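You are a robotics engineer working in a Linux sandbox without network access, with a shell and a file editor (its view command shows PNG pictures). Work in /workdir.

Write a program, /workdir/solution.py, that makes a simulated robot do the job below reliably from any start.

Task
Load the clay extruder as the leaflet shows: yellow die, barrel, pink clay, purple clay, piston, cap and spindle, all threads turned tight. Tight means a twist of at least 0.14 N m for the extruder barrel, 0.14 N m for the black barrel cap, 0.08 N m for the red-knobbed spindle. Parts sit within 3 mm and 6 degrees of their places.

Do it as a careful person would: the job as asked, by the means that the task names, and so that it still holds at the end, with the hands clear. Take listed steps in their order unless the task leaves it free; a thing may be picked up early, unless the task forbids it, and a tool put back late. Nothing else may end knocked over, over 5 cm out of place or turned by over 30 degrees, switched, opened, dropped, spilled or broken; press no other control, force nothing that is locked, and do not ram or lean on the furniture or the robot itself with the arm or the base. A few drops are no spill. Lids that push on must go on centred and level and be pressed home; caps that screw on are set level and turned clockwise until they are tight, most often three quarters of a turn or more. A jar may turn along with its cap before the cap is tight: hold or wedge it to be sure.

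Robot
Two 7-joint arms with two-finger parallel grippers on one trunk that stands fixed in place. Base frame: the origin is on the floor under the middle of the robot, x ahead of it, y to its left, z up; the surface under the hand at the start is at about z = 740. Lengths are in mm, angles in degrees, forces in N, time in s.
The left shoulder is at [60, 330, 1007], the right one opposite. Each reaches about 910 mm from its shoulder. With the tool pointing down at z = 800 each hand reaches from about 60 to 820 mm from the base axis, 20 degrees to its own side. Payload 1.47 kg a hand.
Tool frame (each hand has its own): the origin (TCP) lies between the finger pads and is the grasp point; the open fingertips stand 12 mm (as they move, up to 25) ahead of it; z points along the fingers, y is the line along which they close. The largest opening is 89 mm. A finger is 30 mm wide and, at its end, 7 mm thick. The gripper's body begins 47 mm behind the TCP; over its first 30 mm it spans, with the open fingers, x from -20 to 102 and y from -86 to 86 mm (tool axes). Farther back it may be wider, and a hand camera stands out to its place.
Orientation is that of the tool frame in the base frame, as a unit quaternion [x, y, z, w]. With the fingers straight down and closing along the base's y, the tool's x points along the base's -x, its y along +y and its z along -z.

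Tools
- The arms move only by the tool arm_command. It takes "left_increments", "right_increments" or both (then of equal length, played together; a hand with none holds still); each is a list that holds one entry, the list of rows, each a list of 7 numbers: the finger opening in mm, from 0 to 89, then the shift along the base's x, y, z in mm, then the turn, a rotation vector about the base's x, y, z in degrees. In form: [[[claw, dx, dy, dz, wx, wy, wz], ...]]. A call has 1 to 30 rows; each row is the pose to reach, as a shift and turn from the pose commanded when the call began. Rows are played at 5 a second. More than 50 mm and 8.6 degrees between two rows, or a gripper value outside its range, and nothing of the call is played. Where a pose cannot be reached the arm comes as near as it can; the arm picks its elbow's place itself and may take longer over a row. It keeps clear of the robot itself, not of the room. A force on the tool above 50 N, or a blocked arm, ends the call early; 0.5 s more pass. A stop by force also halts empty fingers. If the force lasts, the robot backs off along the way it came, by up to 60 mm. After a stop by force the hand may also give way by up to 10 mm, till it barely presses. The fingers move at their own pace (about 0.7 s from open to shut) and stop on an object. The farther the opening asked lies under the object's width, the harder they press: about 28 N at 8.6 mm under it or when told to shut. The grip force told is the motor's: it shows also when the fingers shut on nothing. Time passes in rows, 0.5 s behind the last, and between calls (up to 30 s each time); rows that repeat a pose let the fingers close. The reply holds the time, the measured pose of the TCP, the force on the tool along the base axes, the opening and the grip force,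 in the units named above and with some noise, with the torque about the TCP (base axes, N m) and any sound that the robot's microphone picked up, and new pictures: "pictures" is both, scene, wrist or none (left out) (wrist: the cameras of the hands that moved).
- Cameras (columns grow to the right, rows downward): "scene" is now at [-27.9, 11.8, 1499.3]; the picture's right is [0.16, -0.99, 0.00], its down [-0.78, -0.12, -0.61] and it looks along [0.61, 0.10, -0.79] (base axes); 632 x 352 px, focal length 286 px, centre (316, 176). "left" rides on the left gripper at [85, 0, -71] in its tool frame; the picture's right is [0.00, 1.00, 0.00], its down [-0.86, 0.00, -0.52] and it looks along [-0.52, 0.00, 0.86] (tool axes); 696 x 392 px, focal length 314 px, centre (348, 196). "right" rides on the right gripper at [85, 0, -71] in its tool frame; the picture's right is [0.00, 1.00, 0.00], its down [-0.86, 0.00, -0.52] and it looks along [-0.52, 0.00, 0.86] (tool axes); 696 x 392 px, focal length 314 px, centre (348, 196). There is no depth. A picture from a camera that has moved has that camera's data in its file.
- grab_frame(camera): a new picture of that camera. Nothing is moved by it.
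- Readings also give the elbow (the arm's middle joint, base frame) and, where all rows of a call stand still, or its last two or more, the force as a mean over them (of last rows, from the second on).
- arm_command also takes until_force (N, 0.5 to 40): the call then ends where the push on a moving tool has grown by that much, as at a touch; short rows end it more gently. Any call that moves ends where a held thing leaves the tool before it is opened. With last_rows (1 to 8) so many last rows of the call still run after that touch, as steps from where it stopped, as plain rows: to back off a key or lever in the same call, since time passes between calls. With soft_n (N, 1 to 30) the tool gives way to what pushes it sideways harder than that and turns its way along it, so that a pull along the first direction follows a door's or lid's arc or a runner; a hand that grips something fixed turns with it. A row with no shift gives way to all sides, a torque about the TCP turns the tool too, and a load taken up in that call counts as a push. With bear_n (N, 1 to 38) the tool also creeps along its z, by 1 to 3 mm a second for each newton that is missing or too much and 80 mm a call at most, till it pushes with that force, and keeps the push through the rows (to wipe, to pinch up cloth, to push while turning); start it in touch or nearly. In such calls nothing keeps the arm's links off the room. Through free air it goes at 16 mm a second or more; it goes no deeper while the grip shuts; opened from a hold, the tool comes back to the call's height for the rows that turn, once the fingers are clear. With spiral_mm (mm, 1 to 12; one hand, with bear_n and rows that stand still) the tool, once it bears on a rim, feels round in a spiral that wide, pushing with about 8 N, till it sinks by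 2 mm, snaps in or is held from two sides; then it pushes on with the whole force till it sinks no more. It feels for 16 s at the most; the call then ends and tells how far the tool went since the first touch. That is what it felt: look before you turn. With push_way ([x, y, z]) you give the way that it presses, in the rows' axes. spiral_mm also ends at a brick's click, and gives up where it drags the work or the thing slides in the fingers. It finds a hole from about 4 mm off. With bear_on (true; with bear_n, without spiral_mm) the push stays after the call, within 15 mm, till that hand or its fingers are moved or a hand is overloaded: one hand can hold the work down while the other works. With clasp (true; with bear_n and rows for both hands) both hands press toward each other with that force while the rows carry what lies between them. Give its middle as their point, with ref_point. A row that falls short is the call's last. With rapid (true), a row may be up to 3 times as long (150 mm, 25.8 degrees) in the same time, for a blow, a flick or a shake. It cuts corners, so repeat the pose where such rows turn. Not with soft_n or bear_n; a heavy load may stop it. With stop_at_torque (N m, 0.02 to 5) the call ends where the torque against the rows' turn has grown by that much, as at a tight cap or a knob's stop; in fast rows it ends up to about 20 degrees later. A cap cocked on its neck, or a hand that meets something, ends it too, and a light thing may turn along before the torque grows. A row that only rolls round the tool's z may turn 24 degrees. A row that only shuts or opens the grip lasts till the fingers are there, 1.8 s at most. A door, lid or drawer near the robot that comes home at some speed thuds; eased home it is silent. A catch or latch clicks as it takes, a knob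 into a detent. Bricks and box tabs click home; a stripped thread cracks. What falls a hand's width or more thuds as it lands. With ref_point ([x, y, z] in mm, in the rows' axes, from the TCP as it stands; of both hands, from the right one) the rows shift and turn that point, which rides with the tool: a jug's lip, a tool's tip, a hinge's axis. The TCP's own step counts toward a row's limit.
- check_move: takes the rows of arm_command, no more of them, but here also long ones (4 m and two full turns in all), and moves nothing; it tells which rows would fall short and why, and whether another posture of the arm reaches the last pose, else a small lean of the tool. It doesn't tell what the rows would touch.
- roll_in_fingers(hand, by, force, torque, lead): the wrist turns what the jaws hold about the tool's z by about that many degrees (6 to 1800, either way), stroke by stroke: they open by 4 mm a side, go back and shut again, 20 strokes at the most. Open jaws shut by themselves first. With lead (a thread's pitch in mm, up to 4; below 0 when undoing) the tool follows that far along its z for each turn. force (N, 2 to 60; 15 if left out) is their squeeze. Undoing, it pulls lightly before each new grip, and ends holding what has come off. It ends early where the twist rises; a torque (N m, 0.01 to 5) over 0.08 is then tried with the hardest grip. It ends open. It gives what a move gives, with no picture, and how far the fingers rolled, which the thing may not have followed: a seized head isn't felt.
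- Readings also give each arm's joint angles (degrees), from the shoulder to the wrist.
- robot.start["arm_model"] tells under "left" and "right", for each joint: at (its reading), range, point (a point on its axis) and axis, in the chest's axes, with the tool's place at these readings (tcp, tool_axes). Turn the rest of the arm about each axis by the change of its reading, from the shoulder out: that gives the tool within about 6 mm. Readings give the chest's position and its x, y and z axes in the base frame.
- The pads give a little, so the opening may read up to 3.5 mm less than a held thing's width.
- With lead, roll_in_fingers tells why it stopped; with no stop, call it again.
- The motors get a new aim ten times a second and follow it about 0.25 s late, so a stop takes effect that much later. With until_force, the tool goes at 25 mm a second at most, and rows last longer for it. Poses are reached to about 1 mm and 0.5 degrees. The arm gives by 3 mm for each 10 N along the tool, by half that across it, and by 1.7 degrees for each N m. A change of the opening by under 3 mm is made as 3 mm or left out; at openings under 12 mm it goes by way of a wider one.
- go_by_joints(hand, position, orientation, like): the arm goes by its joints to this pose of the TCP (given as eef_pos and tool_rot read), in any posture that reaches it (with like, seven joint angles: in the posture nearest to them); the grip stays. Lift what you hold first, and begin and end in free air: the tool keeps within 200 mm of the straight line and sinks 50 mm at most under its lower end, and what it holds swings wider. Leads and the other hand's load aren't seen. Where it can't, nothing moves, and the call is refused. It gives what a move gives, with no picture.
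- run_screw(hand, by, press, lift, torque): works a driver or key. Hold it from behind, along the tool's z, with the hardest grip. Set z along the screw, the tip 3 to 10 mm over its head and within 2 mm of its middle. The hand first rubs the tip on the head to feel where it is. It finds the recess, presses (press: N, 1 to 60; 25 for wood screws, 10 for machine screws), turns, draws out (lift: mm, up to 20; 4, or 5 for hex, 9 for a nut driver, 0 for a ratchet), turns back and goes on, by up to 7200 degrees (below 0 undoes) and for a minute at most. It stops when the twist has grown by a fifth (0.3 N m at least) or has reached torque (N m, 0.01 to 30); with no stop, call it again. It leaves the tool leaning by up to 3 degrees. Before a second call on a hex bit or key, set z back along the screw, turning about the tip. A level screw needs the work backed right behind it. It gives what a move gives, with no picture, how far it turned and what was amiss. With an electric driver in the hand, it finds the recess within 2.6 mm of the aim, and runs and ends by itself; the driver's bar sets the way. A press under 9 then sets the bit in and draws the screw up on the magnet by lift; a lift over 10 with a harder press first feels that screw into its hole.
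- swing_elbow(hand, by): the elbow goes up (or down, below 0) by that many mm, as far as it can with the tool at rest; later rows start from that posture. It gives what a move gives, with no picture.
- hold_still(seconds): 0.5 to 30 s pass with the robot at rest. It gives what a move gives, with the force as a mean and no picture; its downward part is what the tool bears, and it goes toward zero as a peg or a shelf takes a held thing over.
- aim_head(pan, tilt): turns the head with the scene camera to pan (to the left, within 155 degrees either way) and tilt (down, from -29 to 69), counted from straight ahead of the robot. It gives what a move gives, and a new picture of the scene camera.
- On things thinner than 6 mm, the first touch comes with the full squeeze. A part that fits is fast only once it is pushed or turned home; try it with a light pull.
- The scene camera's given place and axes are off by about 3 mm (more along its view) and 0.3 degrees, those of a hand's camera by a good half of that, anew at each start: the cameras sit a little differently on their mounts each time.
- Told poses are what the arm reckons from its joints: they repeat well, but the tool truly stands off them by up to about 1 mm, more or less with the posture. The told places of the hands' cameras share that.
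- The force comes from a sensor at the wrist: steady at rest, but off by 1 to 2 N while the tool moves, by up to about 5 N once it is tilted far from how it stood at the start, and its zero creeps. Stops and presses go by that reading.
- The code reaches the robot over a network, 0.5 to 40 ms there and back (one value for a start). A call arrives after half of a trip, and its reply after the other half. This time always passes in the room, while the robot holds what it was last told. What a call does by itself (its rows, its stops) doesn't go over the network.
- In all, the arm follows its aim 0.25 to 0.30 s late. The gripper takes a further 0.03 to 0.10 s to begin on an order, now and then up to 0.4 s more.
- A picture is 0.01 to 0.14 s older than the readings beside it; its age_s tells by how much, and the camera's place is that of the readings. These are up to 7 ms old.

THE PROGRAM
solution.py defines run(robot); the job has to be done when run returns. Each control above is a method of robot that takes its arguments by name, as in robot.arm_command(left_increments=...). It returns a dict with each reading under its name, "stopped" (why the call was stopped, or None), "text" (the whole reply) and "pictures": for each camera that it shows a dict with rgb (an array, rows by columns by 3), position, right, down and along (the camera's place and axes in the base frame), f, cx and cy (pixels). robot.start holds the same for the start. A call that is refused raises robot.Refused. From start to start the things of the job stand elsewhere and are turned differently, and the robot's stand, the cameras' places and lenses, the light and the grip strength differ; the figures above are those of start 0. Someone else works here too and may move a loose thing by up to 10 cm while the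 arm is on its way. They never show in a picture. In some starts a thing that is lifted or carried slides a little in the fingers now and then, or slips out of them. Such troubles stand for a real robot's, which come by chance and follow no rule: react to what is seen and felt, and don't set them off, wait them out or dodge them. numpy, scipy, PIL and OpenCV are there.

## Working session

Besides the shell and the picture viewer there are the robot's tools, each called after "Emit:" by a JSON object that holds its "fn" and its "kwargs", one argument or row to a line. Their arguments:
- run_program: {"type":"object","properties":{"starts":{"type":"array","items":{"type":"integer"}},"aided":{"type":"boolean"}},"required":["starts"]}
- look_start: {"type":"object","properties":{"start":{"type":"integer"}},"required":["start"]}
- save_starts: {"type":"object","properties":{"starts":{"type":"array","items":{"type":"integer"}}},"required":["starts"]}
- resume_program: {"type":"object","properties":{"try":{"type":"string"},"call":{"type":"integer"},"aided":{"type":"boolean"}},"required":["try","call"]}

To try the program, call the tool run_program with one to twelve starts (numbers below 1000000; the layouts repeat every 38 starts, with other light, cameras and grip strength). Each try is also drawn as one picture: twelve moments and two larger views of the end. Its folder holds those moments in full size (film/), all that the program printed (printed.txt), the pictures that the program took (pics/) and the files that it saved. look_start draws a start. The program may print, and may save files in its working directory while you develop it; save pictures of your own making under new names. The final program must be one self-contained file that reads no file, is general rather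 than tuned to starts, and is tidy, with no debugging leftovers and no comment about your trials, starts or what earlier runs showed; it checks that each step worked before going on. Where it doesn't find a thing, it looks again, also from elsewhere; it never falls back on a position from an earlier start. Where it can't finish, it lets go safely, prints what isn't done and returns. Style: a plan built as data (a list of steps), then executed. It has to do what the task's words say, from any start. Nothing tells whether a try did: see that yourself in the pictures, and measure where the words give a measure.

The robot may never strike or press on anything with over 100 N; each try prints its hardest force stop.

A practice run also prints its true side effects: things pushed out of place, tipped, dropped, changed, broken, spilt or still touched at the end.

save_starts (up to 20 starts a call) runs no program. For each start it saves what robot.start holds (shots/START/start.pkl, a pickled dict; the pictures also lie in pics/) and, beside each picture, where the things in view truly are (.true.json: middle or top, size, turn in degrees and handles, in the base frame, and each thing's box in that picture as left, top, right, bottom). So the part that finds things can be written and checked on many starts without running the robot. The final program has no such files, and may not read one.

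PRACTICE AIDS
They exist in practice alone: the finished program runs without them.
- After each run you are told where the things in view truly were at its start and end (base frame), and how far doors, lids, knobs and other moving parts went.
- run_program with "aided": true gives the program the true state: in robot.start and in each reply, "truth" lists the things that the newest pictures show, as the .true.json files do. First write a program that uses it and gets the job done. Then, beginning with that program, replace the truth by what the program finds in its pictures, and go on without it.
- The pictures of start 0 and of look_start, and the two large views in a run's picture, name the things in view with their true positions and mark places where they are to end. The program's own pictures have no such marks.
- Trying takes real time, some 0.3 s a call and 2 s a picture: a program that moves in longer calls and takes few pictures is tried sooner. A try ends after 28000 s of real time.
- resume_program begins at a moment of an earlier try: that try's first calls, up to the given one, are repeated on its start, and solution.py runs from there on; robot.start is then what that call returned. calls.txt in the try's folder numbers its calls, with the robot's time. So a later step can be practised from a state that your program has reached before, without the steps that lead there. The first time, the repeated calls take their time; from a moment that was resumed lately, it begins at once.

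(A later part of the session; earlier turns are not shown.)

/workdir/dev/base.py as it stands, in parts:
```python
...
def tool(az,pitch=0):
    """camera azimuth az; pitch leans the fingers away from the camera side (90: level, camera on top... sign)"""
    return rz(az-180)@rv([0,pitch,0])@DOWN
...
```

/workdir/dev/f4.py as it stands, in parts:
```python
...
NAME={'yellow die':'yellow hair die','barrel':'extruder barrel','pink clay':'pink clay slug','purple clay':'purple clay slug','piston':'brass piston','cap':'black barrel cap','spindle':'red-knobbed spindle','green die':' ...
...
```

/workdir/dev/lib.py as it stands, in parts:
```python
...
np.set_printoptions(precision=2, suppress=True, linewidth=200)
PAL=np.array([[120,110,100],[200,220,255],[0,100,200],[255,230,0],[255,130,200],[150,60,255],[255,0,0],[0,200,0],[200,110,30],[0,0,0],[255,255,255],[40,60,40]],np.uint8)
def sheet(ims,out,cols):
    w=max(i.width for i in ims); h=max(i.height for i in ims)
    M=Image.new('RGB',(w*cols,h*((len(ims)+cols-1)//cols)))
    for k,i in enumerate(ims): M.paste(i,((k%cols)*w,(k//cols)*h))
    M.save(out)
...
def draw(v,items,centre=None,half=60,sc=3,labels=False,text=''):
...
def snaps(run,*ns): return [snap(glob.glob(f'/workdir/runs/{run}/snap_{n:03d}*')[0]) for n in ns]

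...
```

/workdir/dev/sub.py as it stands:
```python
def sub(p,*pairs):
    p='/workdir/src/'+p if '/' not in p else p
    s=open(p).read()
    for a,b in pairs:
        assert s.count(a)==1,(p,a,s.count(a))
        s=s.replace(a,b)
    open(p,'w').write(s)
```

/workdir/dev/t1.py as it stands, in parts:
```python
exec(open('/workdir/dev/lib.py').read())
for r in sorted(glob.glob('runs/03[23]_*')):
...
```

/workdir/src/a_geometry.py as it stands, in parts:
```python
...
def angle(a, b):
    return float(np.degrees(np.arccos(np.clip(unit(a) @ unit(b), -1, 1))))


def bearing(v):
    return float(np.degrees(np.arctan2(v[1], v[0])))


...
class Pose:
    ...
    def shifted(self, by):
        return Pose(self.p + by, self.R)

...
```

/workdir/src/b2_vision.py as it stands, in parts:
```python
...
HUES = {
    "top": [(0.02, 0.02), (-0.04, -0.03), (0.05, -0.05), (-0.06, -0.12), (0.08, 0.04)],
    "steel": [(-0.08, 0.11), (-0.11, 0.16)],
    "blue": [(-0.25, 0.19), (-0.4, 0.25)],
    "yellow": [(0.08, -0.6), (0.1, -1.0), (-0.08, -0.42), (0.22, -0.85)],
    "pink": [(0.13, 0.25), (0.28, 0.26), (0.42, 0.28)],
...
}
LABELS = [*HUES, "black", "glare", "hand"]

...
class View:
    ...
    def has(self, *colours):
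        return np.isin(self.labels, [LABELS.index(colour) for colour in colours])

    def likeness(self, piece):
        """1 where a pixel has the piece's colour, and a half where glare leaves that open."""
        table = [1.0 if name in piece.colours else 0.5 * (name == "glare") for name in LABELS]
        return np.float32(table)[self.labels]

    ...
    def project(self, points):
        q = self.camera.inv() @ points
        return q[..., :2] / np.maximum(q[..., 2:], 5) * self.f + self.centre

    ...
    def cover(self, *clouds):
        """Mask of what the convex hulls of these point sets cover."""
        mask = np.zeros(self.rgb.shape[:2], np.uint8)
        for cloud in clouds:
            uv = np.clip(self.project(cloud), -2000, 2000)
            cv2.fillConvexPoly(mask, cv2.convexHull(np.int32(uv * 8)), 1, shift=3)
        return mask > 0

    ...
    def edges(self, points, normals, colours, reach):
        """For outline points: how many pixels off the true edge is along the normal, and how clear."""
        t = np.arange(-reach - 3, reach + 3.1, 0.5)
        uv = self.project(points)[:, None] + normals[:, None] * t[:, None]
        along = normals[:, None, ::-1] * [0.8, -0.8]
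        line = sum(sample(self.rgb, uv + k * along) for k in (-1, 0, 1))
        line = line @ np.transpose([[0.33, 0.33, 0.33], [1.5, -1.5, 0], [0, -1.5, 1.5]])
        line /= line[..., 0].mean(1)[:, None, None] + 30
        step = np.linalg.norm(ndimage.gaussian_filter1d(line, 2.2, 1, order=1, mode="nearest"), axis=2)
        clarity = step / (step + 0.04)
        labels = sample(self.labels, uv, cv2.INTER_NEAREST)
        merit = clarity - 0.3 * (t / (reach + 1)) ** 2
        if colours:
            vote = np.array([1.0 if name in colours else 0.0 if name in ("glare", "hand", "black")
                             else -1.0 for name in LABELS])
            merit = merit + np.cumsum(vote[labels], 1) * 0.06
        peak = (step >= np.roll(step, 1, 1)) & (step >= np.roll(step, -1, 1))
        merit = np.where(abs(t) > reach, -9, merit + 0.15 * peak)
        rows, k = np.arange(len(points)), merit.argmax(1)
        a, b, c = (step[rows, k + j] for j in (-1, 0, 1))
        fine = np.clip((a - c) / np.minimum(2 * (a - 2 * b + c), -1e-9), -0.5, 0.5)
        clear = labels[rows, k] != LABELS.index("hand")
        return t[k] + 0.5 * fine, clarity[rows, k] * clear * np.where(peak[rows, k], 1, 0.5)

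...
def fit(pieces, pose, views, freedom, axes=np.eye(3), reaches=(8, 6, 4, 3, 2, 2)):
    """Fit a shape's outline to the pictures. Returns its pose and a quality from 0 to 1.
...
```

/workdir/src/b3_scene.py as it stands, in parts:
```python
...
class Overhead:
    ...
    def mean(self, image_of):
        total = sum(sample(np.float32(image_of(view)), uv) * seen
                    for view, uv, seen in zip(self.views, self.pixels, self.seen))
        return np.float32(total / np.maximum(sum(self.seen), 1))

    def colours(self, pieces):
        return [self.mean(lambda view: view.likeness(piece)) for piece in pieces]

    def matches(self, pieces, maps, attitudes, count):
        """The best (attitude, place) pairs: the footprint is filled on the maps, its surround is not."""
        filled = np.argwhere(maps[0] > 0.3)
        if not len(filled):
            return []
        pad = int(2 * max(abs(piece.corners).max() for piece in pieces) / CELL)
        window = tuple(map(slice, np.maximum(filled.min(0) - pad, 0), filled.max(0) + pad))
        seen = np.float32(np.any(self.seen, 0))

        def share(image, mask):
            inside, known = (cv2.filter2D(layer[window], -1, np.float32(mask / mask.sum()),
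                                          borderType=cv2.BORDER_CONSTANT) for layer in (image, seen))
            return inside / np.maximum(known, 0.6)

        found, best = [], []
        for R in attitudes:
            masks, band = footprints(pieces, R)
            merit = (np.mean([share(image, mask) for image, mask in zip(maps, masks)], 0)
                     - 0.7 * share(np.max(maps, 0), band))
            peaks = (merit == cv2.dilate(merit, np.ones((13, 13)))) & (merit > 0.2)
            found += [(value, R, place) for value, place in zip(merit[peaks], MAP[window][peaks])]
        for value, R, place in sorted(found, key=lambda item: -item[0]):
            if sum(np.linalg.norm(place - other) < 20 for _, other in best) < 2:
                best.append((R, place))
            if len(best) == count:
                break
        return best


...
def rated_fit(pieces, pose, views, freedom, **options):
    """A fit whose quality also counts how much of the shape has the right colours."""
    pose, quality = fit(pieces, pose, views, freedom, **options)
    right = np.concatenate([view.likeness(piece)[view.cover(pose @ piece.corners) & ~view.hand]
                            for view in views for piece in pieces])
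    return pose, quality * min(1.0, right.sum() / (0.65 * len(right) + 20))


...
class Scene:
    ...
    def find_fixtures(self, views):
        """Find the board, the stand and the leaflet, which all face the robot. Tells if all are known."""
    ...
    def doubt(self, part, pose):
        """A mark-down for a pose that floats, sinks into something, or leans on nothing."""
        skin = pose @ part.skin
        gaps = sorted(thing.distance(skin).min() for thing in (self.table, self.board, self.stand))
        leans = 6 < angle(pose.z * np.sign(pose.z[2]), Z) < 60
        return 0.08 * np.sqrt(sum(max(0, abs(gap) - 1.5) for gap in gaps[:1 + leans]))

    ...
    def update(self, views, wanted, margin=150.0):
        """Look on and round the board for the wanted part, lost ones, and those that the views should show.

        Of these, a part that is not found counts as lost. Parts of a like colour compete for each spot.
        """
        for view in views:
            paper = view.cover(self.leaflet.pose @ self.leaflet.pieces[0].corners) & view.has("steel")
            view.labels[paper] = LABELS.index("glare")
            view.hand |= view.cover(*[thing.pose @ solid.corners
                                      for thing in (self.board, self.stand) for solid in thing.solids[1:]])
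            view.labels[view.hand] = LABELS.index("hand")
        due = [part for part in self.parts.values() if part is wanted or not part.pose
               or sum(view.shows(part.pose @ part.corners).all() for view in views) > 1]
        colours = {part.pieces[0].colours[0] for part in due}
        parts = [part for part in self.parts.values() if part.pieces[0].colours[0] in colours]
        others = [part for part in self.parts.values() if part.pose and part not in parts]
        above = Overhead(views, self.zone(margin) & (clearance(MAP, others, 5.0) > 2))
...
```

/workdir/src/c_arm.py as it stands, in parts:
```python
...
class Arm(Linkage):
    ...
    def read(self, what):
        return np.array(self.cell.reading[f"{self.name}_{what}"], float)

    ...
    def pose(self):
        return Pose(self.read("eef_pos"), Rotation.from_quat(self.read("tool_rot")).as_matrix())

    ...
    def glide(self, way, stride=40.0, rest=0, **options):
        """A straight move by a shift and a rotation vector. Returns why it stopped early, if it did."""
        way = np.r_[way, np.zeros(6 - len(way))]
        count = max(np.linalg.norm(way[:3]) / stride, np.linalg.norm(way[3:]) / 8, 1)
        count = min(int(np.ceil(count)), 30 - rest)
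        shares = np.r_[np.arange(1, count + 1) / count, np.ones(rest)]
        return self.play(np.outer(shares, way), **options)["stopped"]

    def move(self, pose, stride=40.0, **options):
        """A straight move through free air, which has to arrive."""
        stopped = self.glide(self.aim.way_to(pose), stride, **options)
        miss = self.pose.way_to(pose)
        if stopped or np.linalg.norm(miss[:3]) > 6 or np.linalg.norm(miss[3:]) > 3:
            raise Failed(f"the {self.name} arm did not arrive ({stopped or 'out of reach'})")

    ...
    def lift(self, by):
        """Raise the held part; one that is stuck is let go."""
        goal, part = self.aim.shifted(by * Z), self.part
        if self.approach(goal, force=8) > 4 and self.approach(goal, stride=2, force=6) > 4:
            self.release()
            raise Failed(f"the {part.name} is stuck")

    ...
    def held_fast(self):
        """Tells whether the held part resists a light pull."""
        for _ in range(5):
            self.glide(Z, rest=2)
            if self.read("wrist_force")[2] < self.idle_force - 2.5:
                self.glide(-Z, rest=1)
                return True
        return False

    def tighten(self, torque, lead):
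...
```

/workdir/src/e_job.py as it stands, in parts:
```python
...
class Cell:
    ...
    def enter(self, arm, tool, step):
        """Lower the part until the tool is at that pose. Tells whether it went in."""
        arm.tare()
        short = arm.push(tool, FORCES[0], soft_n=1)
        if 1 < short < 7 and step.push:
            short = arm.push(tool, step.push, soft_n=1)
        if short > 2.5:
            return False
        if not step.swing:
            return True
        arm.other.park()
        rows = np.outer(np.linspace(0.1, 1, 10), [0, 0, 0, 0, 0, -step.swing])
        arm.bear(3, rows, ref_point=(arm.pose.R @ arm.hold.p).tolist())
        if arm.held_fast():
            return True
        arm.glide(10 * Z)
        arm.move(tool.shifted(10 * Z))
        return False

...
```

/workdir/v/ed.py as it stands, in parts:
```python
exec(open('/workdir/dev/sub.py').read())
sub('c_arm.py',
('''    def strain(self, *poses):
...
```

```bash
cd /workdir && python - <<'E'
exec(open('dev/sub.py').read())
sub('c_arm.py',
('''        """Tells whether the held part resists a light pull."""
        for _ in range(5):
            self.glide(Z, rest=2)
            if self.read("wrist_force")[2] < self.idle_force - 2.5:
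                self.glide(-Z, rest=1)
                return True
        return False
''','''        """Tells whether the held part stays down when the push on it gives way to a light pull."""
        height, push = self.pose.p[2], self.read("wrist_force")[2]
        for _ in range(6):
            self.glide(Z, rest=2)
            if self.pose.p[2] > height + 1:
                return False
            if self.read("wrist_force")[2] < push - 9:
                break
        self.glide(-2 * Z, rest=1)
        return True
'''))
sub('e_job.py',
('''        arm.glide(10 * Z)
        arm.move(tool.shifted(10 * Z))
''','''        arm.lift(10)
        arm.move(tool.shifted(10 * Z))
'''))
E
ls runs/034_start154 | grep locate | sed -n '13,24p' | tr '\n' ' '; echo; ls runs/034_start168 | grep snap | sed -n '88,125p' | tr '\n' ' '
```

```text
snap_052_locate.pkl snap_053_locate.pkl snap_054_locate.pkl snap_055_locate.pkl snap_056_locate.pkl snap_057_locate.pkl snap_058_locate.pkl snap_059_locate.pkl snap_060_locate.pkl snap_061_locate.pkl snap_062_locate.pkl snap_063_locate.pkl 
snap_087_survey.pkl snap_088_survey.pkl snap_089_survey.pkl snap_090_survey.pkl snap_091_survey.pkl snap_092_survey.pkl snap_093_survey.pkl snap_094_survey.pkl snap_095_locate.pkl snap_096_locate.pkl snap_097_locate.pkl snap_098_locate.pkl snap_099_survey.pkl snap_100_survey.pkl snap_101_survey.pkl snap_102_survey.pkl snap_103_survey.pkl snap_104_survey.pkl snap_105_survey.pkl snap_106_survey.pkl snap_107_survey.pkl snap_108_survey.pkl snap_109_survey.pkl snap_110_survey.pkl snap_111_survey.pkl snap_112_survey.pkl snap_113_survey.pkl snap_114_survey.pkl snap_115_survey.pkl snap_116_survey.pkl snap_117_survey.pkl snap_118_survey.pkl snap_119_inspect.pkl snap_120_inspect.pkl snap_121_survey.pkl snap_122_survey.pkl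 snap_123_survey.pkl snap_124_survey.pkl 
```

```bash
cd /workdir && cat > dev/t2.py <<'E'
exec(open('/workdir/dev/f4.py').read().split("if __name__")[0])
ims=[]
for run,ns in [(a.split(':')[0],list(map(int,a.split(':')[1].split(',')))) for a in sys.argv[2:]]:
    vs=snaps(run,*ns); S=vs[0].S; p=S.parts[sys.argv[1]]; t=vs[-1].T[NAME[p.name]]
    print(run,ns,'prior',p.pose and (p.pose.p,angle(p.pose.z,Z).__round__()),'true',t['centre'],t['tilt'])
    S.update(vs,p)
    fits=sorted(p.fits,key=lambda f:-f[1])
    for pose,q in fits[:5]: print('   %.2f'%q,pose.p,'t%.0f b%.0f'%(angle(pose.z,Z),bearing(pose.z)),'doubt%.2f'%S.doubt(p,pose))
    print('  ->',p.pose and p.pose.p)
    for v in vs[:2]:
        ims+=[draw(v,[(p.pieces,fits[0][0])] if fits else [],t['centre'],half=80,sc=2.1),draw(v,[],t['centre'],half=80,sc=2.1,labels=True)]
sheet(ims,'v/a.png',4)
E
python dev/t2.py spindle 034_start154:52,53 034_start154:54,55 034_start154:56,57 034_start168:95,96
```

```text
034_start154 [52, 53] prior (array([845.15, 170.28, 751.65]), 77) true [657.0, -200.0, 755.0] 86
   0.53 [ 838.73 -111.8   751.65] t77 b-91 doubt0.00
   0.31 [736.08 261.36 760.65] t72 b60 doubt0.00
   0.30 [732.98 263.47 760.64] t76 b54 doubt0.00
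   0.25 [853.11 273.12 773.99] t180 b-3 doubt0.00
   0.22 [ 845.57 -103.02  751.62] t77 b75 doubt0.00
  -> [ 838.73 -111.8   751.65]
034_start154 [54, 55] prior (array([ 838.81, -112.71,  751.64]), 77) true [657.0, -200.0, 755.0] 86
   0.55 [838.26 143.21 751.64] t77 b91 doubt0.00
   0.54 [838.26 143.68 751.64] t75 b92 doubt0.00
   0.42 [847.71 122.41 751.64] t77 b84 doubt0.00
   0.31 [851.6  141.78 774.  ] t180 b-14 doubt0.00
   0.22 [838.09 -86.66 751.6 ] t77 b-91 doubt0.00
  -> [838.26 143.21 751.64]
034_start154 [56, 57] prior (array([838.32, 144.34, 751.64]), 77) true [657.0, -200.0, 755.0] 86
   0.53 [ 838.79 -114.35  751.64] t77 b-91 doubt0.00
   0.25 [730.58 264.9  760.61] t78 b50 doubt0.00
   0.24 [732.58 263.57 760.57] t73 b55 doubt0.00
   0.24 [853.04 272.27 773.97] t180 b1 doubt0.00
   0.23 [ 847.95 -103.08  751.62] t76 b73 doubt0.00
  -> [ 838.79 -114.35  751.64]
034_start168 [95, 96] prior (array([845.29, 188.63, 751.64]), 78) true [684.0, -275.0, 783.0] 180
   0.79 [837.58 -68.62 751.62] t74 b-96 doubt0.00
   0.75 [837.52 -70.1  751.62] t77 b-95 doubt0.00
   0.34 [840.67 180.48 751.59] t78 b-94 doubt0.00
   0.33 [840.82 191.66 751.6 ] t77 b-94 doubt0.00
   0.19 [844.53 206.66 774.03] t180 b-23 doubt0.00
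  -> [837.58 -68.62 751.62]
```

View /workdir/v/a.png

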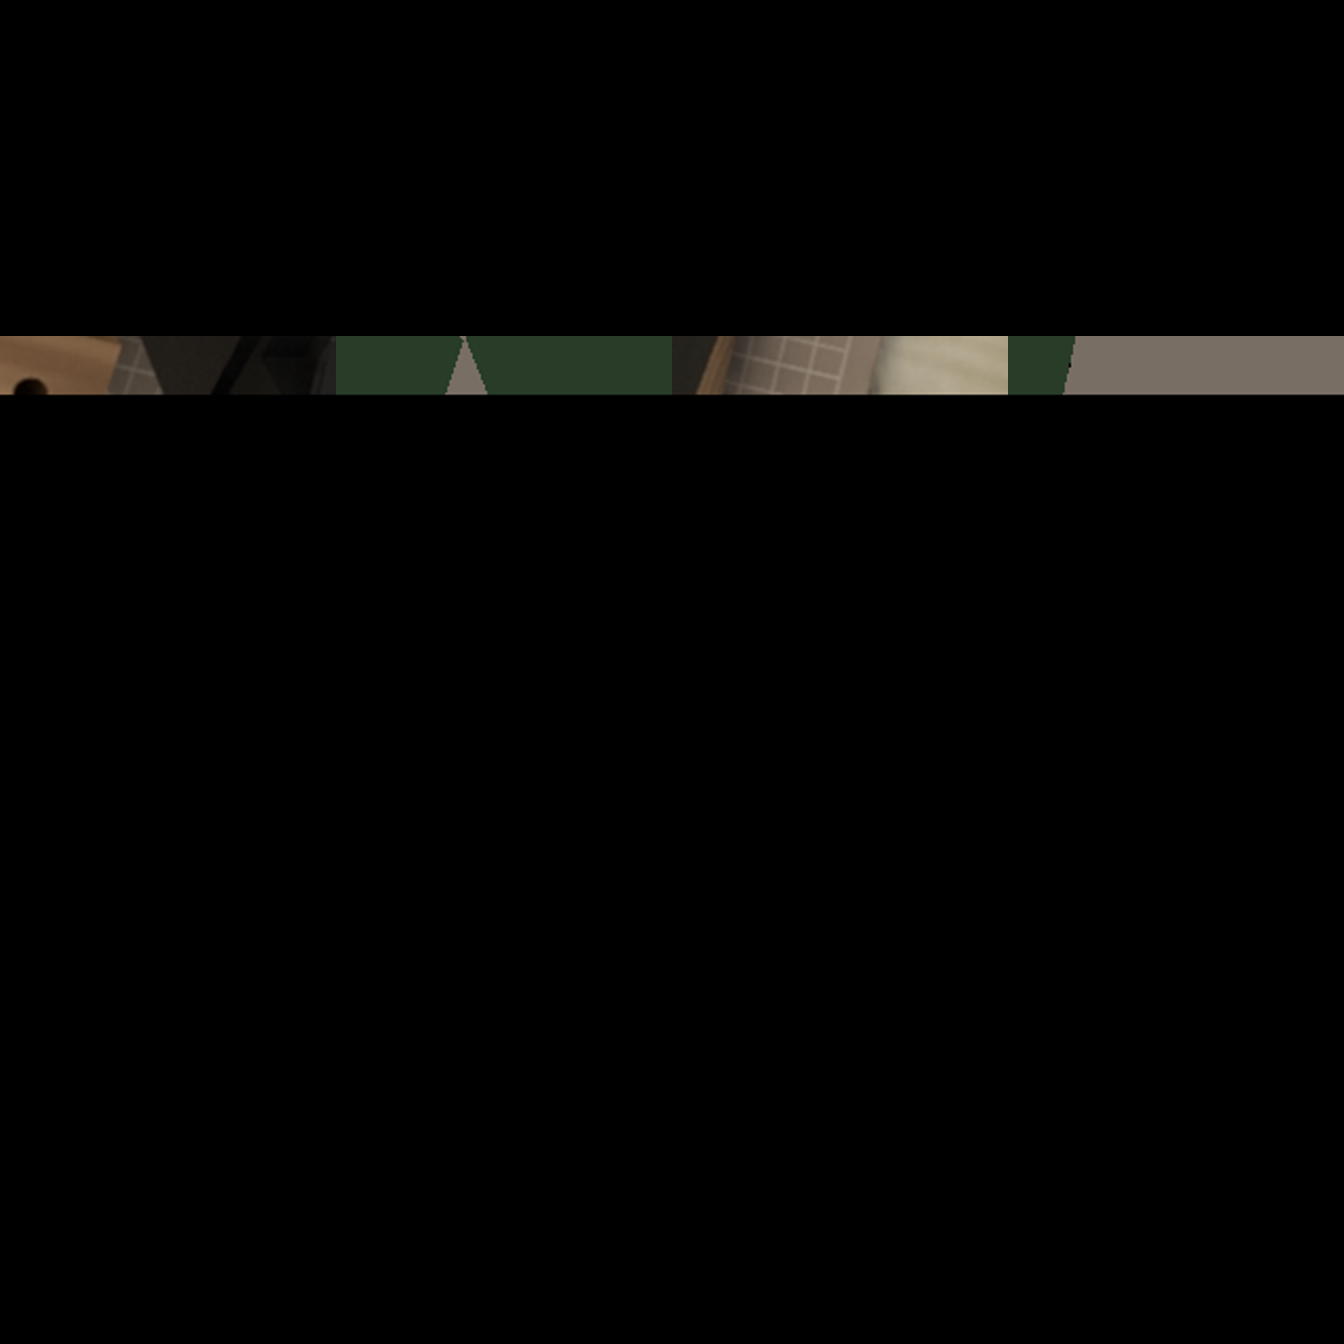

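```bash
cd /workdir && sed -i "s/,t\['centre'\],half=80,sc=2.1),draw(v,\[\],t\['centre'\],half=80/,c,half=80,sc=2.1),draw(v,[],c,half=80/; s/^    for v in vs\[:2\]:/    c=t['centre'] if os.environ.get('T') else fits[0][0].p\n    for v in vs[:2]:/; s/^ims=\[\]/import os; ims=[]/" dev/t2.py && python dev/t2.py spindle 034_start154:52,53 034_start154:54,55 034_start168:95,96 >/dev/null; grep -n "survey" runs/034_start154/log.txt | cut -c1-330; ./lg 034_start154 | grep "locate" | cut -c1-170 | head -8
```

```text
2:[25 41s cpu11] survey {'yellow die': '0.85', 'barrel': '0.75', 'pink clay': '0.94', 'purple clay': '0.79', 'piston': '0.74', 'cap': '1.01', 'spindle': '0.56', 'green die': '0.84', 'red die': '0.94'} stand [625.8 100.5 817. ] t0.0 leaf [840.9  81.4 740. ] t22.0
[37 73s cpu15] locate yellow die [688.9 210.4 755. ] t0.0 q0.82 true ([689.0, 210.0, 754.0], 0) lost []
[88 194s cpu42] locate barrel [770.3  -5.1 768.3] t95.9 q0.78 true ([771.0, -6.0, 768.0], 96) lost []
[163 414s cpu54] locate pink clay [588.1 389.1 760.2] t0.0 q0.95 true ([588.0, 389.0, 760.0], 0) lost []
[207 501s cpu65] locate purple clay [470.9   7.  751.3] t0.0 q0.99 true ([471.0, 7.0, 751.0], 0) lost []
[258 612s cpu75] locate piston [591.8 -65.5 756.8] t0.0 q0.90 true ([592.0, -66.0, 757.0], 0) lost []
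[349 800s cpu105] locate cap [518.2 329.2 758.8] t0.0 q0.97 true ([518.0, 329.0, 758.0], 0) lost []
[441 1050s cpu121] FAILED in locate the spindle does not show from close by
[471 1122s cpu126] FAILED in locate the spindle does not show from close by
```

View /workdir/v/a.png

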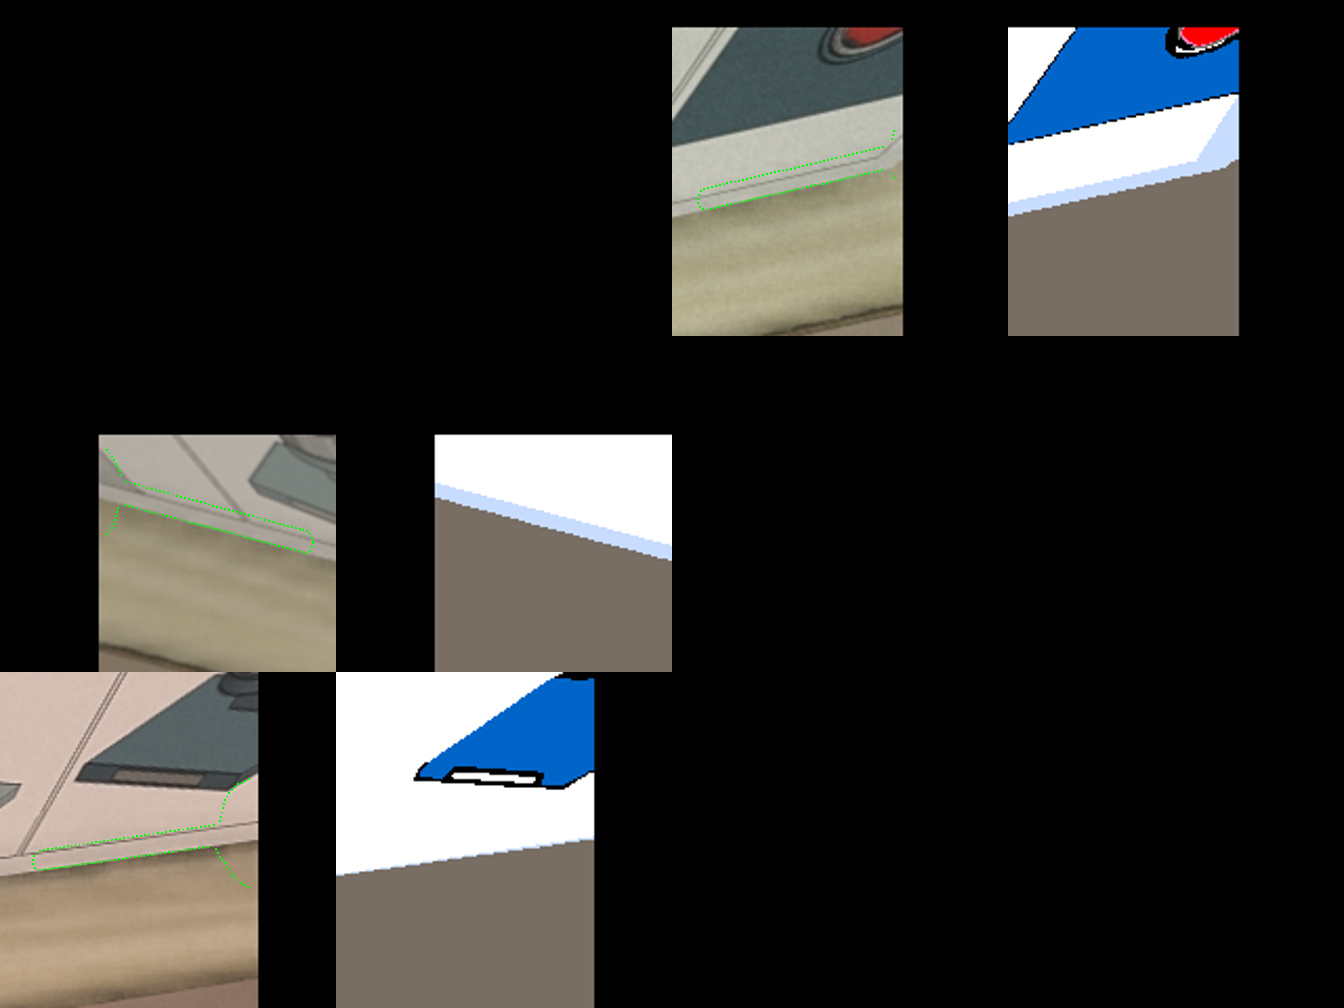

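```bash
cd /workdir && python - <<'E'
exec(open('dev/sub.py').read())
sub('b3_scene.py',
('''    """A fit whose quality also counts how much of the shape has the right colours."""
    pose, quality = fit(pieces, pose, views, freedom, **options)
    right = np.concatenate([view.likeness(piece)[view.cover(pose @ piece.corners) & ~view.hand]
                            for view in views for piece in pieces])
    return pose, quality * min(1.0, right.sum() / (0.65 * len(right) + 20))
''','''    """A fit whose quality also counts how much of the shape, and of its first piece, has the right colours."""
    pose, quality = fit(pieces, pose, views, freedom, **options)
    right = [np.concatenate([view.likeness(piece)[view.cover(pose @ piece.corners) & ~view.hand] for view in views])
             for piece in pieces]
    shares = [pixels.sum() / (0.65 * len(pixels) + 20) for pixels in (right[0], np.concatenate(right))]
    return pose, quality * min(1.0, *shares)
'''))
E
cat > dev/t3.py <<'E'
# survey views -> fits of one part:  t3.py part run:n,n,n,n ...
exec(open('/workdir/dev/f4.py').read().split("if __name__")[0])
import os; ims=[]
for run,ns in [(a.split(':')[0],list(map(int,a.split(':')[1].split(',')))) for a in sys.argv[2:]]:
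    vs=snaps(run,*ns); S=vs[0].S; p=S.parts[sys.argv[1]]; t=vs[-1].T[NAME[p.name]]; p.pose=None
    print(run,ns,'true',t['centre'],t['tilt'],S.find_fixtures(vs) and 1)
    S.update(vs,p)
    fits=sorted(p.fits,key=lambda f:-f[1]); c=np.array(t['centre'])
    for pose,q in fits[:5]: print('   %.2f'%q,pose.p,'t%.0f b%.0f'%(angle(pose.z,Z),bearing(pose.z)),'doubt%.2f'%S.doubt(p,pose))
    print('  ->',p.pose and p.pose.p)
    near=[f for f in fits if np.linalg.norm(f[0].p-c)<40][:1]
    for v in [v for v in vs if ((v.project(c)>0)&(v.project(c)<v.size)).all()][:2]:
        ims+=[draw(v,[(p.pieces,f[0]) for f in near],c,half=55,sc=3),draw(v,[],c,half=55,sc=3,labels=True)]
sheet(ims,'v/a.png',4)
E
ls runs/034_start168 | grep snap | sed -n '70,88p' | tr '\n' ' '; python dev/t3.py spindle 034_start154:0,1,2,3 034_start168:83,84,85,86 034_start168:87,88,89,90,91,92,93,94 034_start158:0,1,2,3
```

```text
snap_069_locate.pkl snap_070_locate.pkl snap_071_pick.pkl snap_072_inspect.pkl snap_073_inspect.pkl snap_074_survey.pkl snap_075_survey.pkl snap_076_survey.pkl snap_077_survey.pkl snap_078_locate.pkl snap_079_locate.pkl snap_080_pick.pkl snap_081_inspect.pkl snap_082_inspect.pkl snap_083_survey.pkl snap_084_survey.pkl snap_085_survey.pkl snap_086_survey.pkl snap_087_survey.pkl 034_start154 [0, 1, 2, 3] true [659.0, -200.0, 755.0] 86 1
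   0.60 [ 659.49 -198.9   756.38] t85 b-103 doubt0.00
   0.38 [845.18 170.69 751.65] t77 b-82 doubt0.00
   0.37 [845.11 180.46 751.65] t77 b-82 doubt0.00
   0.37 [855.18 100.27 774.02] t180 b0 doubt0.00
   0.35 [855.52 271.09 774.02] t180 b9 doubt0.00
  -> [ 659.49 -198.9   756.38]
034_start168 [83, 84, 85, 86] true [684.0, -275.0, 783.0] 180 1
   0.28 [842.87 -45.55 751.65] t78 b81 doubt0.00
   0.28 [ 850.94 -177.79  774.02] t180 b-23 doubt0.00
   0.27 [842.59 -60.18 751.65] t74 b83 doubt0.00
   0.27 [853.69  18.21 774.02] t180 b-0 doubt0.00
   0.26 [ 841.7  -145.48  751.64] t74 b83 doubt0.00
  -> None
034_start168 [87, 88, 89, 90, 91, 92, 93, 94] true [684.0, -275.0, 783.0] 180 1
   0.37 [846.32 188.55 751.65] t79 b81 doubt0.00
   0.32 [854.59 207.09 774.01] t180 b-57 doubt0.00
   0.29 [ 854.05 -171.47  774.01] t180 b29 doubt0.00
   0.29 [ 841.29 -154.31  751.64] t77 b-88 doubt0.00
   0.23 [ 849.44 -109.69  774.01] t180 b-28 doubt0.00
  -> None
034_start158 [0, 1, 2, 3] true [653.0, -294.0, 751.0] 76 1
   0.68 [ 653.21 -293.43  751.68] t76 b-66 doubt0.00
   0.68 [ 653.02 -293.33  751.65] t77 b-66 doubt0.00
   0.26 [ 796.52 -196.56  774.02] t180 b116 doubt0.00
   0.24 [719.29 227.08 760.66] t77 b179 doubt0.00
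   0.24 [810.81 197.42 774.01] t180 b-58 doubt0.00
  -> [ 653.21 -293.43  751.68]
```

View /workdir/v/a.png

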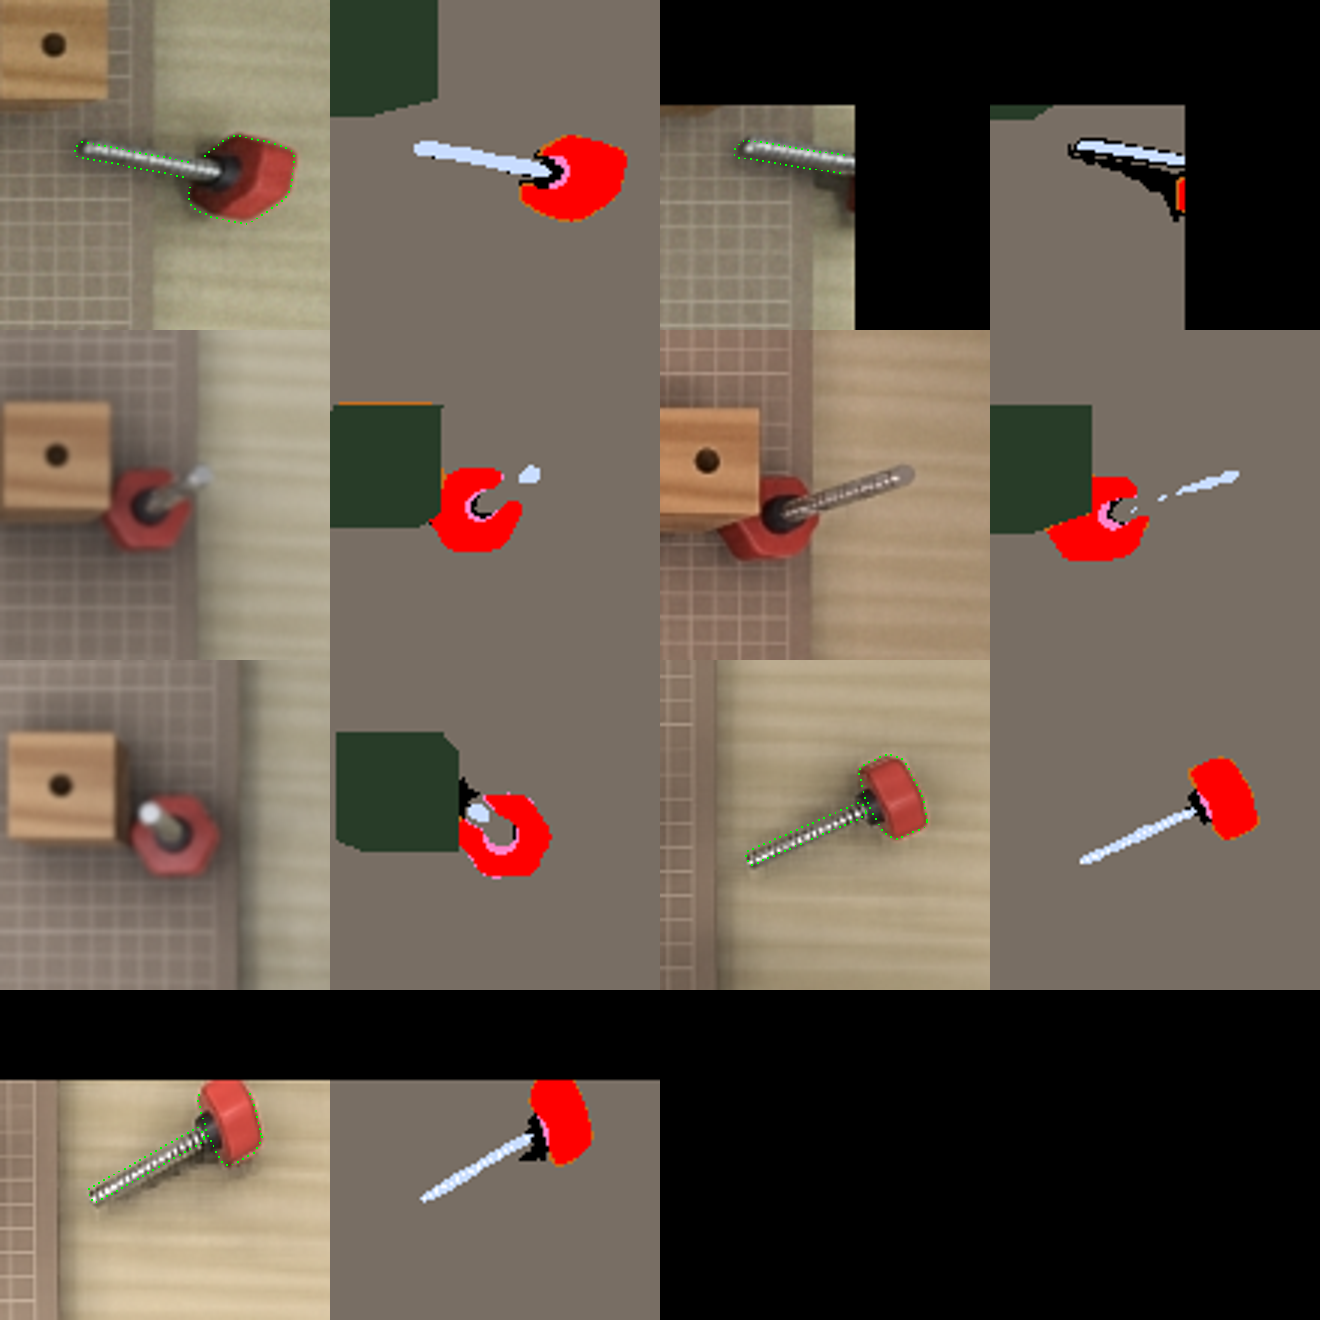

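```bash
cd /workdir && python - <<'E'
exec(open('dev/sub.py').read())
sub('b2_vision.py',
('''LABELS = [*HUES, "black", "glare", "hand"]''','''UNSURE = ["black", "glare", "paper", "hand"]
LABELS = [*HUES, *UNSURE]'''),
('''        """1 where a pixel has the piece's colour, and a half where glare leaves that open."""
        table = [1.0 if name in piece.colours else 0.5 * (name == "glare") for name in LABELS]
''','''        """1 where a pixel has the piece's colour, and a half where glare or white paper leaves that open."""
        maybe = ["glare", "paper"] if "steel" in piece.colours else ["glare"]
        table = [1.0 if name in piece.colours else 0.5 * (name in maybe) for name in LABELS]
'''),
('''            vote = np.array([1.0 if name in colours else 0.0 if name in ("glare", "hand", "black")
                             else -1.0 for name in LABELS])
''','''            vote = np.array([1.0 if name in colours else 0.0 if name in UNSURE else -1.0 for name in LABELS])
'''))
sub('b3_scene.py',
('''            paper = view.cover(self.leaflet.pose @ self.leaflet.pieces[0].corners) & view.has("steel")
            view.labels[paper] = LABELS.index("glare")
''','''            face = view.cover(self.leaflet.pose @ self.leaflet.pieces[0].corners)
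            view.labels[face & view.has("steel", "glare")] = LABELS.index("paper")
'''),
('''            merit = (np.mean([share(image, mask) for image, mask in zip(maps, masks)], 0)
                     - 0.7 * share(np.max(maps, 0), band))
            peaks = (merit == cv2.dilate(merit, np.ones((13, 13)))) & (merit > 0.2)
''','''            shares = [share(image, mask) for image, mask in zip(maps, masks)]
            merit = np.mean(shares, 0) - 0.7 * share(np.max(maps, 0), band)
            peaks = (merit == cv2.dilate(merit, np.ones((13, 13)))) & (np.minimum(merit, shares[0]) > 0.2)
'''))
sub('/workdir/dev/lib.py',('[255,255,255],[40,60,40]]','[255,255,255],[200,200,170],[40,60,40]]'))
E
python dev/t3.py spindle 034_start154:0,1,2,3 034_start168:83,84,85,86 034_start168:87,88,89,90,91,92,93,94 034_start168:74,75,76,77
```

```text
034_start154 [0, 1, 2, 3] true [659.0, -200.0, 755.0] 86 1
   0.60 [ 659.49 -198.9   756.38] t85 b-103 doubt0.00
   0.59 [ 659.5  -198.9   756.38] t85 b-103 doubt0.00
   0.32 [729.77 306.1  760.64] t75 b-55 doubt0.00
   0.24 [743.85 291.08 783.  ] t180 b129 doubt0.00
   0.24 [766.07 270.   760.64] t77 b143 doubt0.00
  -> [ 659.49 -198.9   756.38]
034_start168 [83, 84, 85, 86] true [684.0, -275.0, 783.0] 180 1
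   0.75 [ 683.9  -275.53  782.87] t179 b12 doubt0.00
   0.24 [767.8  174.81 760.63] t77 b165 doubt0.00
   0.23 [722.21 198.04 760.64] t77 b-36 doubt0.00
   0.22 [767.54 174.02 760.64] t75 b165 doubt0.00
   0.22 [722.67 198.33 760.64] t77 b-38 doubt0.00
  -> [ 683.9  -275.53  782.87]
034_start168 [87, 88, 89, 90, 91, 92, 93, 94] true [684.0, -275.0, 783.0] 180 1
   0.74 [ 683.69 -274.64  783.01] t180 b-152 doubt0.00
   0.50 [ 681.89 -262.6   781.36] t154 b-82 doubt0.19
   0.26 [764.41 170.15 760.63] t77 b146 doubt0.00
   0.26 [764.38 169.31 760.65] t76 b145 doubt0.00
   0.23 [729.12 206.13 760.63] t77 b-56 doubt0.00
  -> [ 683.69 -274.64  783.01]
034_start168 [74, 75, 76, 77] true [646.0, -283.0, 760.0] 76 1
   0.83 [ 644.38 -283.61  760.66] t79 b11 doubt0.00
   0.82 [ 644.59 -283.57  760.62] t78 b12 doubt0.00
   0.27 [ 671.79 -280.44  783.01] t180 b7 doubt0.00
   0.23 [767.98 175.12 760.63] t77 b168 doubt0.00
   0.23 [721.21 196.87 760.64] t78 b-35 doubt0.00
  -> [ 644.38 -283.61  760.66]
```

```bash
cd /workdir; cat dev/p1.py; cat dev/k1.py
```

```text
# offline planning test with true poses
exec(open('/workdir/dev/lib.py').read())
import sys
NAME={'yellow die':'yellow hair die','barrel':'extruder barrel','pink clay':'pink clay slug','purple clay':'purple clay slug','piston':'brass piston','cap':'black barrel cap','spindle':'red-knobbed spindle','green die':'green rope die','red die':'red ribbon die'}
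class Rob:
    def __init__(s,st): s.start=pickle.load(open(f'/workdir/shots/{st}/start.pkl','rb'))
def true_pose(t,part):
    # yaw is of the thing's x axis; tilt direction guessed
    R=turn(Z,t['yaw']+90)@turn(Y,t['tilt']) if part.size>30 else turn(Z,0 if t['centre'][0]>600 else 180)@turn(Y,t['tilt'])
    return Pose(t['centre'],R)
def make(st):
    c=Cell(Rob(st)); T=truth(st); S=c.scene
    b=np.array(T['brown work board']['centre'])
    S.board.pose=Pose([b[0],b[1],749]); S.stand.pose=Pose([b[0]-20,b[1],817]); S.leaflet.pose=Pose([b[0]+193,b[1],740],turn(Y,22))
    for n,p in S.parts.items():
        if NAME[n] in T: p.pose=true_pose(T[NAME[n]],p)
    while min(S.leaflet.distance(p.pose@p.skin).min() for p in S.parts.values() if p.pose)<3: S.leaflet.pose=S.leaflet.pose.shifted(2*X)
    return c
def show(g,part):
    if not g: return 'NONE'
    h=g.tool.inv()@part.pose
    return '%s c%.0f lean%.0f pit%.0f w%.0f o%.0f h%s'%(g.arm.name[0],g.cost,angle(g.tool.z,-Z),angle(h.z,-Z),g.width,g.opening-g.width,h.p[[0,2]].round())
if __name__=='__main__':
  for st in map(int,sys.argv[1:]):
    c=make(st); print('==',st)
    for step in PLAN:
        part=c.scene.parts[step.part]; t0=time.time()
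        if part.pose:
            g=choose_grasp(c,part,c.goals(step),True); line=show(g,part)
            if not g or g.cost>AWKWARD: line+=' | relay '+show(choose_grasp(c,part,resting_goals(c.scene,part),False),part)
            print('  ',step.part,line,'%.1fs'%(time.time()-t0),flush=True)
        c.scene.mount(part,step.seat)
# kinematic dry run of the whole job with true poses (no vision, no physics)
exec(open('/workdir/dev/p1.py').read().split("if __name__")[0])
class Fake(Rob):
    class Refused(Exception): pass
    def __init__(s,st):
        super().__init__(st); s.r=dict(s.start); s.r['stopped']=None; s.stop={'left':0,'right':0}; s.n=0; s.L={h:Linkage(s.start,h) for h in('left','right')}; s.worst=[99,99]; s.t=0
    def pose(s,h): return Pose(s.r[h+'_eef_pos'],Rotation.from_quat(s.r[h+'_tool_rot']).as_matrix())
    def put(s,h,pose,like):
        q=s.L[h].posture(pose,np.array(like))[0]
        if q is None: s.notes.append('unreach'); q=np.array(like)
        elif abs(q-like).max()>60: s.notes.append('jump%.0f'%abs(q-like).max())
        s.r[h+'_joint angles']=q; s.r[h+'_eef_pos']=pose.p; s.r[h+'_tool_rot']=Rotation.from_matrix(pose.R).as_quat()
        a=[a for a in s.cell.arms if a.name==h][0]; s.cell.reading=s.r
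        g=a.room(pose,[a.other.hand(),*a.other.links(0)],q); s.worst[0]=min(s.worst[0],g)
    def arm_command(s,**k):
        s.n+=1; h='left' if 'left_increments' in k else 'right'; rows=np.array(k[h+'_increments'][0]); p=s.pose(h); s.t+=len(rows)/5+.5
        assert len(rows)<=30 and np.linalg.norm(np.diff(np.r_[np.zeros((1,7)),rows],axis=0)[:,1:4],axis=1).max()<=50 and np.linalg.norm(np.diff(np.r_[np.zeros((1,7)),rows],axis=0)[:,4:],axis=1).max()<=8.6
        w=max(rows[-1,0],s.stop[h]); s.r[h+'_gripper_width']=w; s.r[h+'_grip_force']=28*(rows[-1,0]<s.stop[h])
        if rows[-1,0]>s.stop[h]+2: s.stop[h]=0
        if abs(rows[-1,1:]).max()>0:
            for row in rows[[len(rows)//3,2*len(rows)//3,-1]]:
                q=p.moved(row[1:])
                if 'ref_point' in k: q=p.turned(turn(row[4:],1),p.p+k['ref_point'])
                s.put(h,q,s.r[h+'_joint angles'])
        return s.r
    def go_by_joints(s,hand,position,orientation,like):
        s.n+=1; s.t+=1.5; s.put(hand,Pose(position,Rotation.from_quat(orientation).as_matrix()),like); return s.r
Rob=Fake
Arm.look=lambda a: type('V',(),{})()
Scene.update=Scene.find_extruder=lambda *a: None
fit=rated_fit=lambda pieces,pose,*a,**k: (pose,1.0)
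Arm.held_fast=Arm.tighten=lambda *a: True
def _ins(c,step):
    part=c.scene.parts[step.part]; part.pose=c.scene.on_axis(step.entry)
    c.nearest_arm(part.pose.p).view_pair(part.pose @ part.corners[::11], (66, 54, 78), []); return 0.0
Cell.inspect=_ins
_pick=Cell.pick
def _p(c,part,g,sq):
    c.robot.notes.append('[%s%s]'%(show(g,part),'' if g.direct else ' RELAY')); g.arm.grip(OPEN); c.robot.stop[g.arm.name]=0
    _grip=Arm.grip
    def grip(a,o):
        if o<g.width: c.robot.stop[a.name]=g.width
        _grip(a,o)
    Arm.grip=grip
    try: _pick(c,part,g,sq)
    finally: Arm.grip=_grip
Cell.pick=_p
_screw=Cell.screw
def _s(c,step):
    _grip=Arm.grip
    def grip(a,o):
        if o==0: c.robot.stop[a.name]=2*c.scene.parts[step.part].pieces[0].radius-1
        _grip(a,o)
    Arm.grip=grip
    try: _screw(c,step)
    finally: Arm.grip=_grip
Cell.screw=_s
if __name__=='__main__':
  for st in map(int,sys.argv[1:]):
    c=make(st); c.robot.cell=c; R=c.robot; R.notes=[]; print('==',st)
    for a in c.arms: a.park()
    for step in PLAN:
        t0=time.time(); R.notes=[]; R.worst=[99,99]
        if not c.scene.parts[step.part].pose: c.scene.mount(c.scene.parts[step.part],step.seat); continue
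        try: c.load(step)
        except Failed as e: print('GIVEUP',e); break
        print('  ',step.part,*R.notes,'gap %.0f'%R.worst[0],'%.0fs'%(time.time()-t0),flush=True)
```

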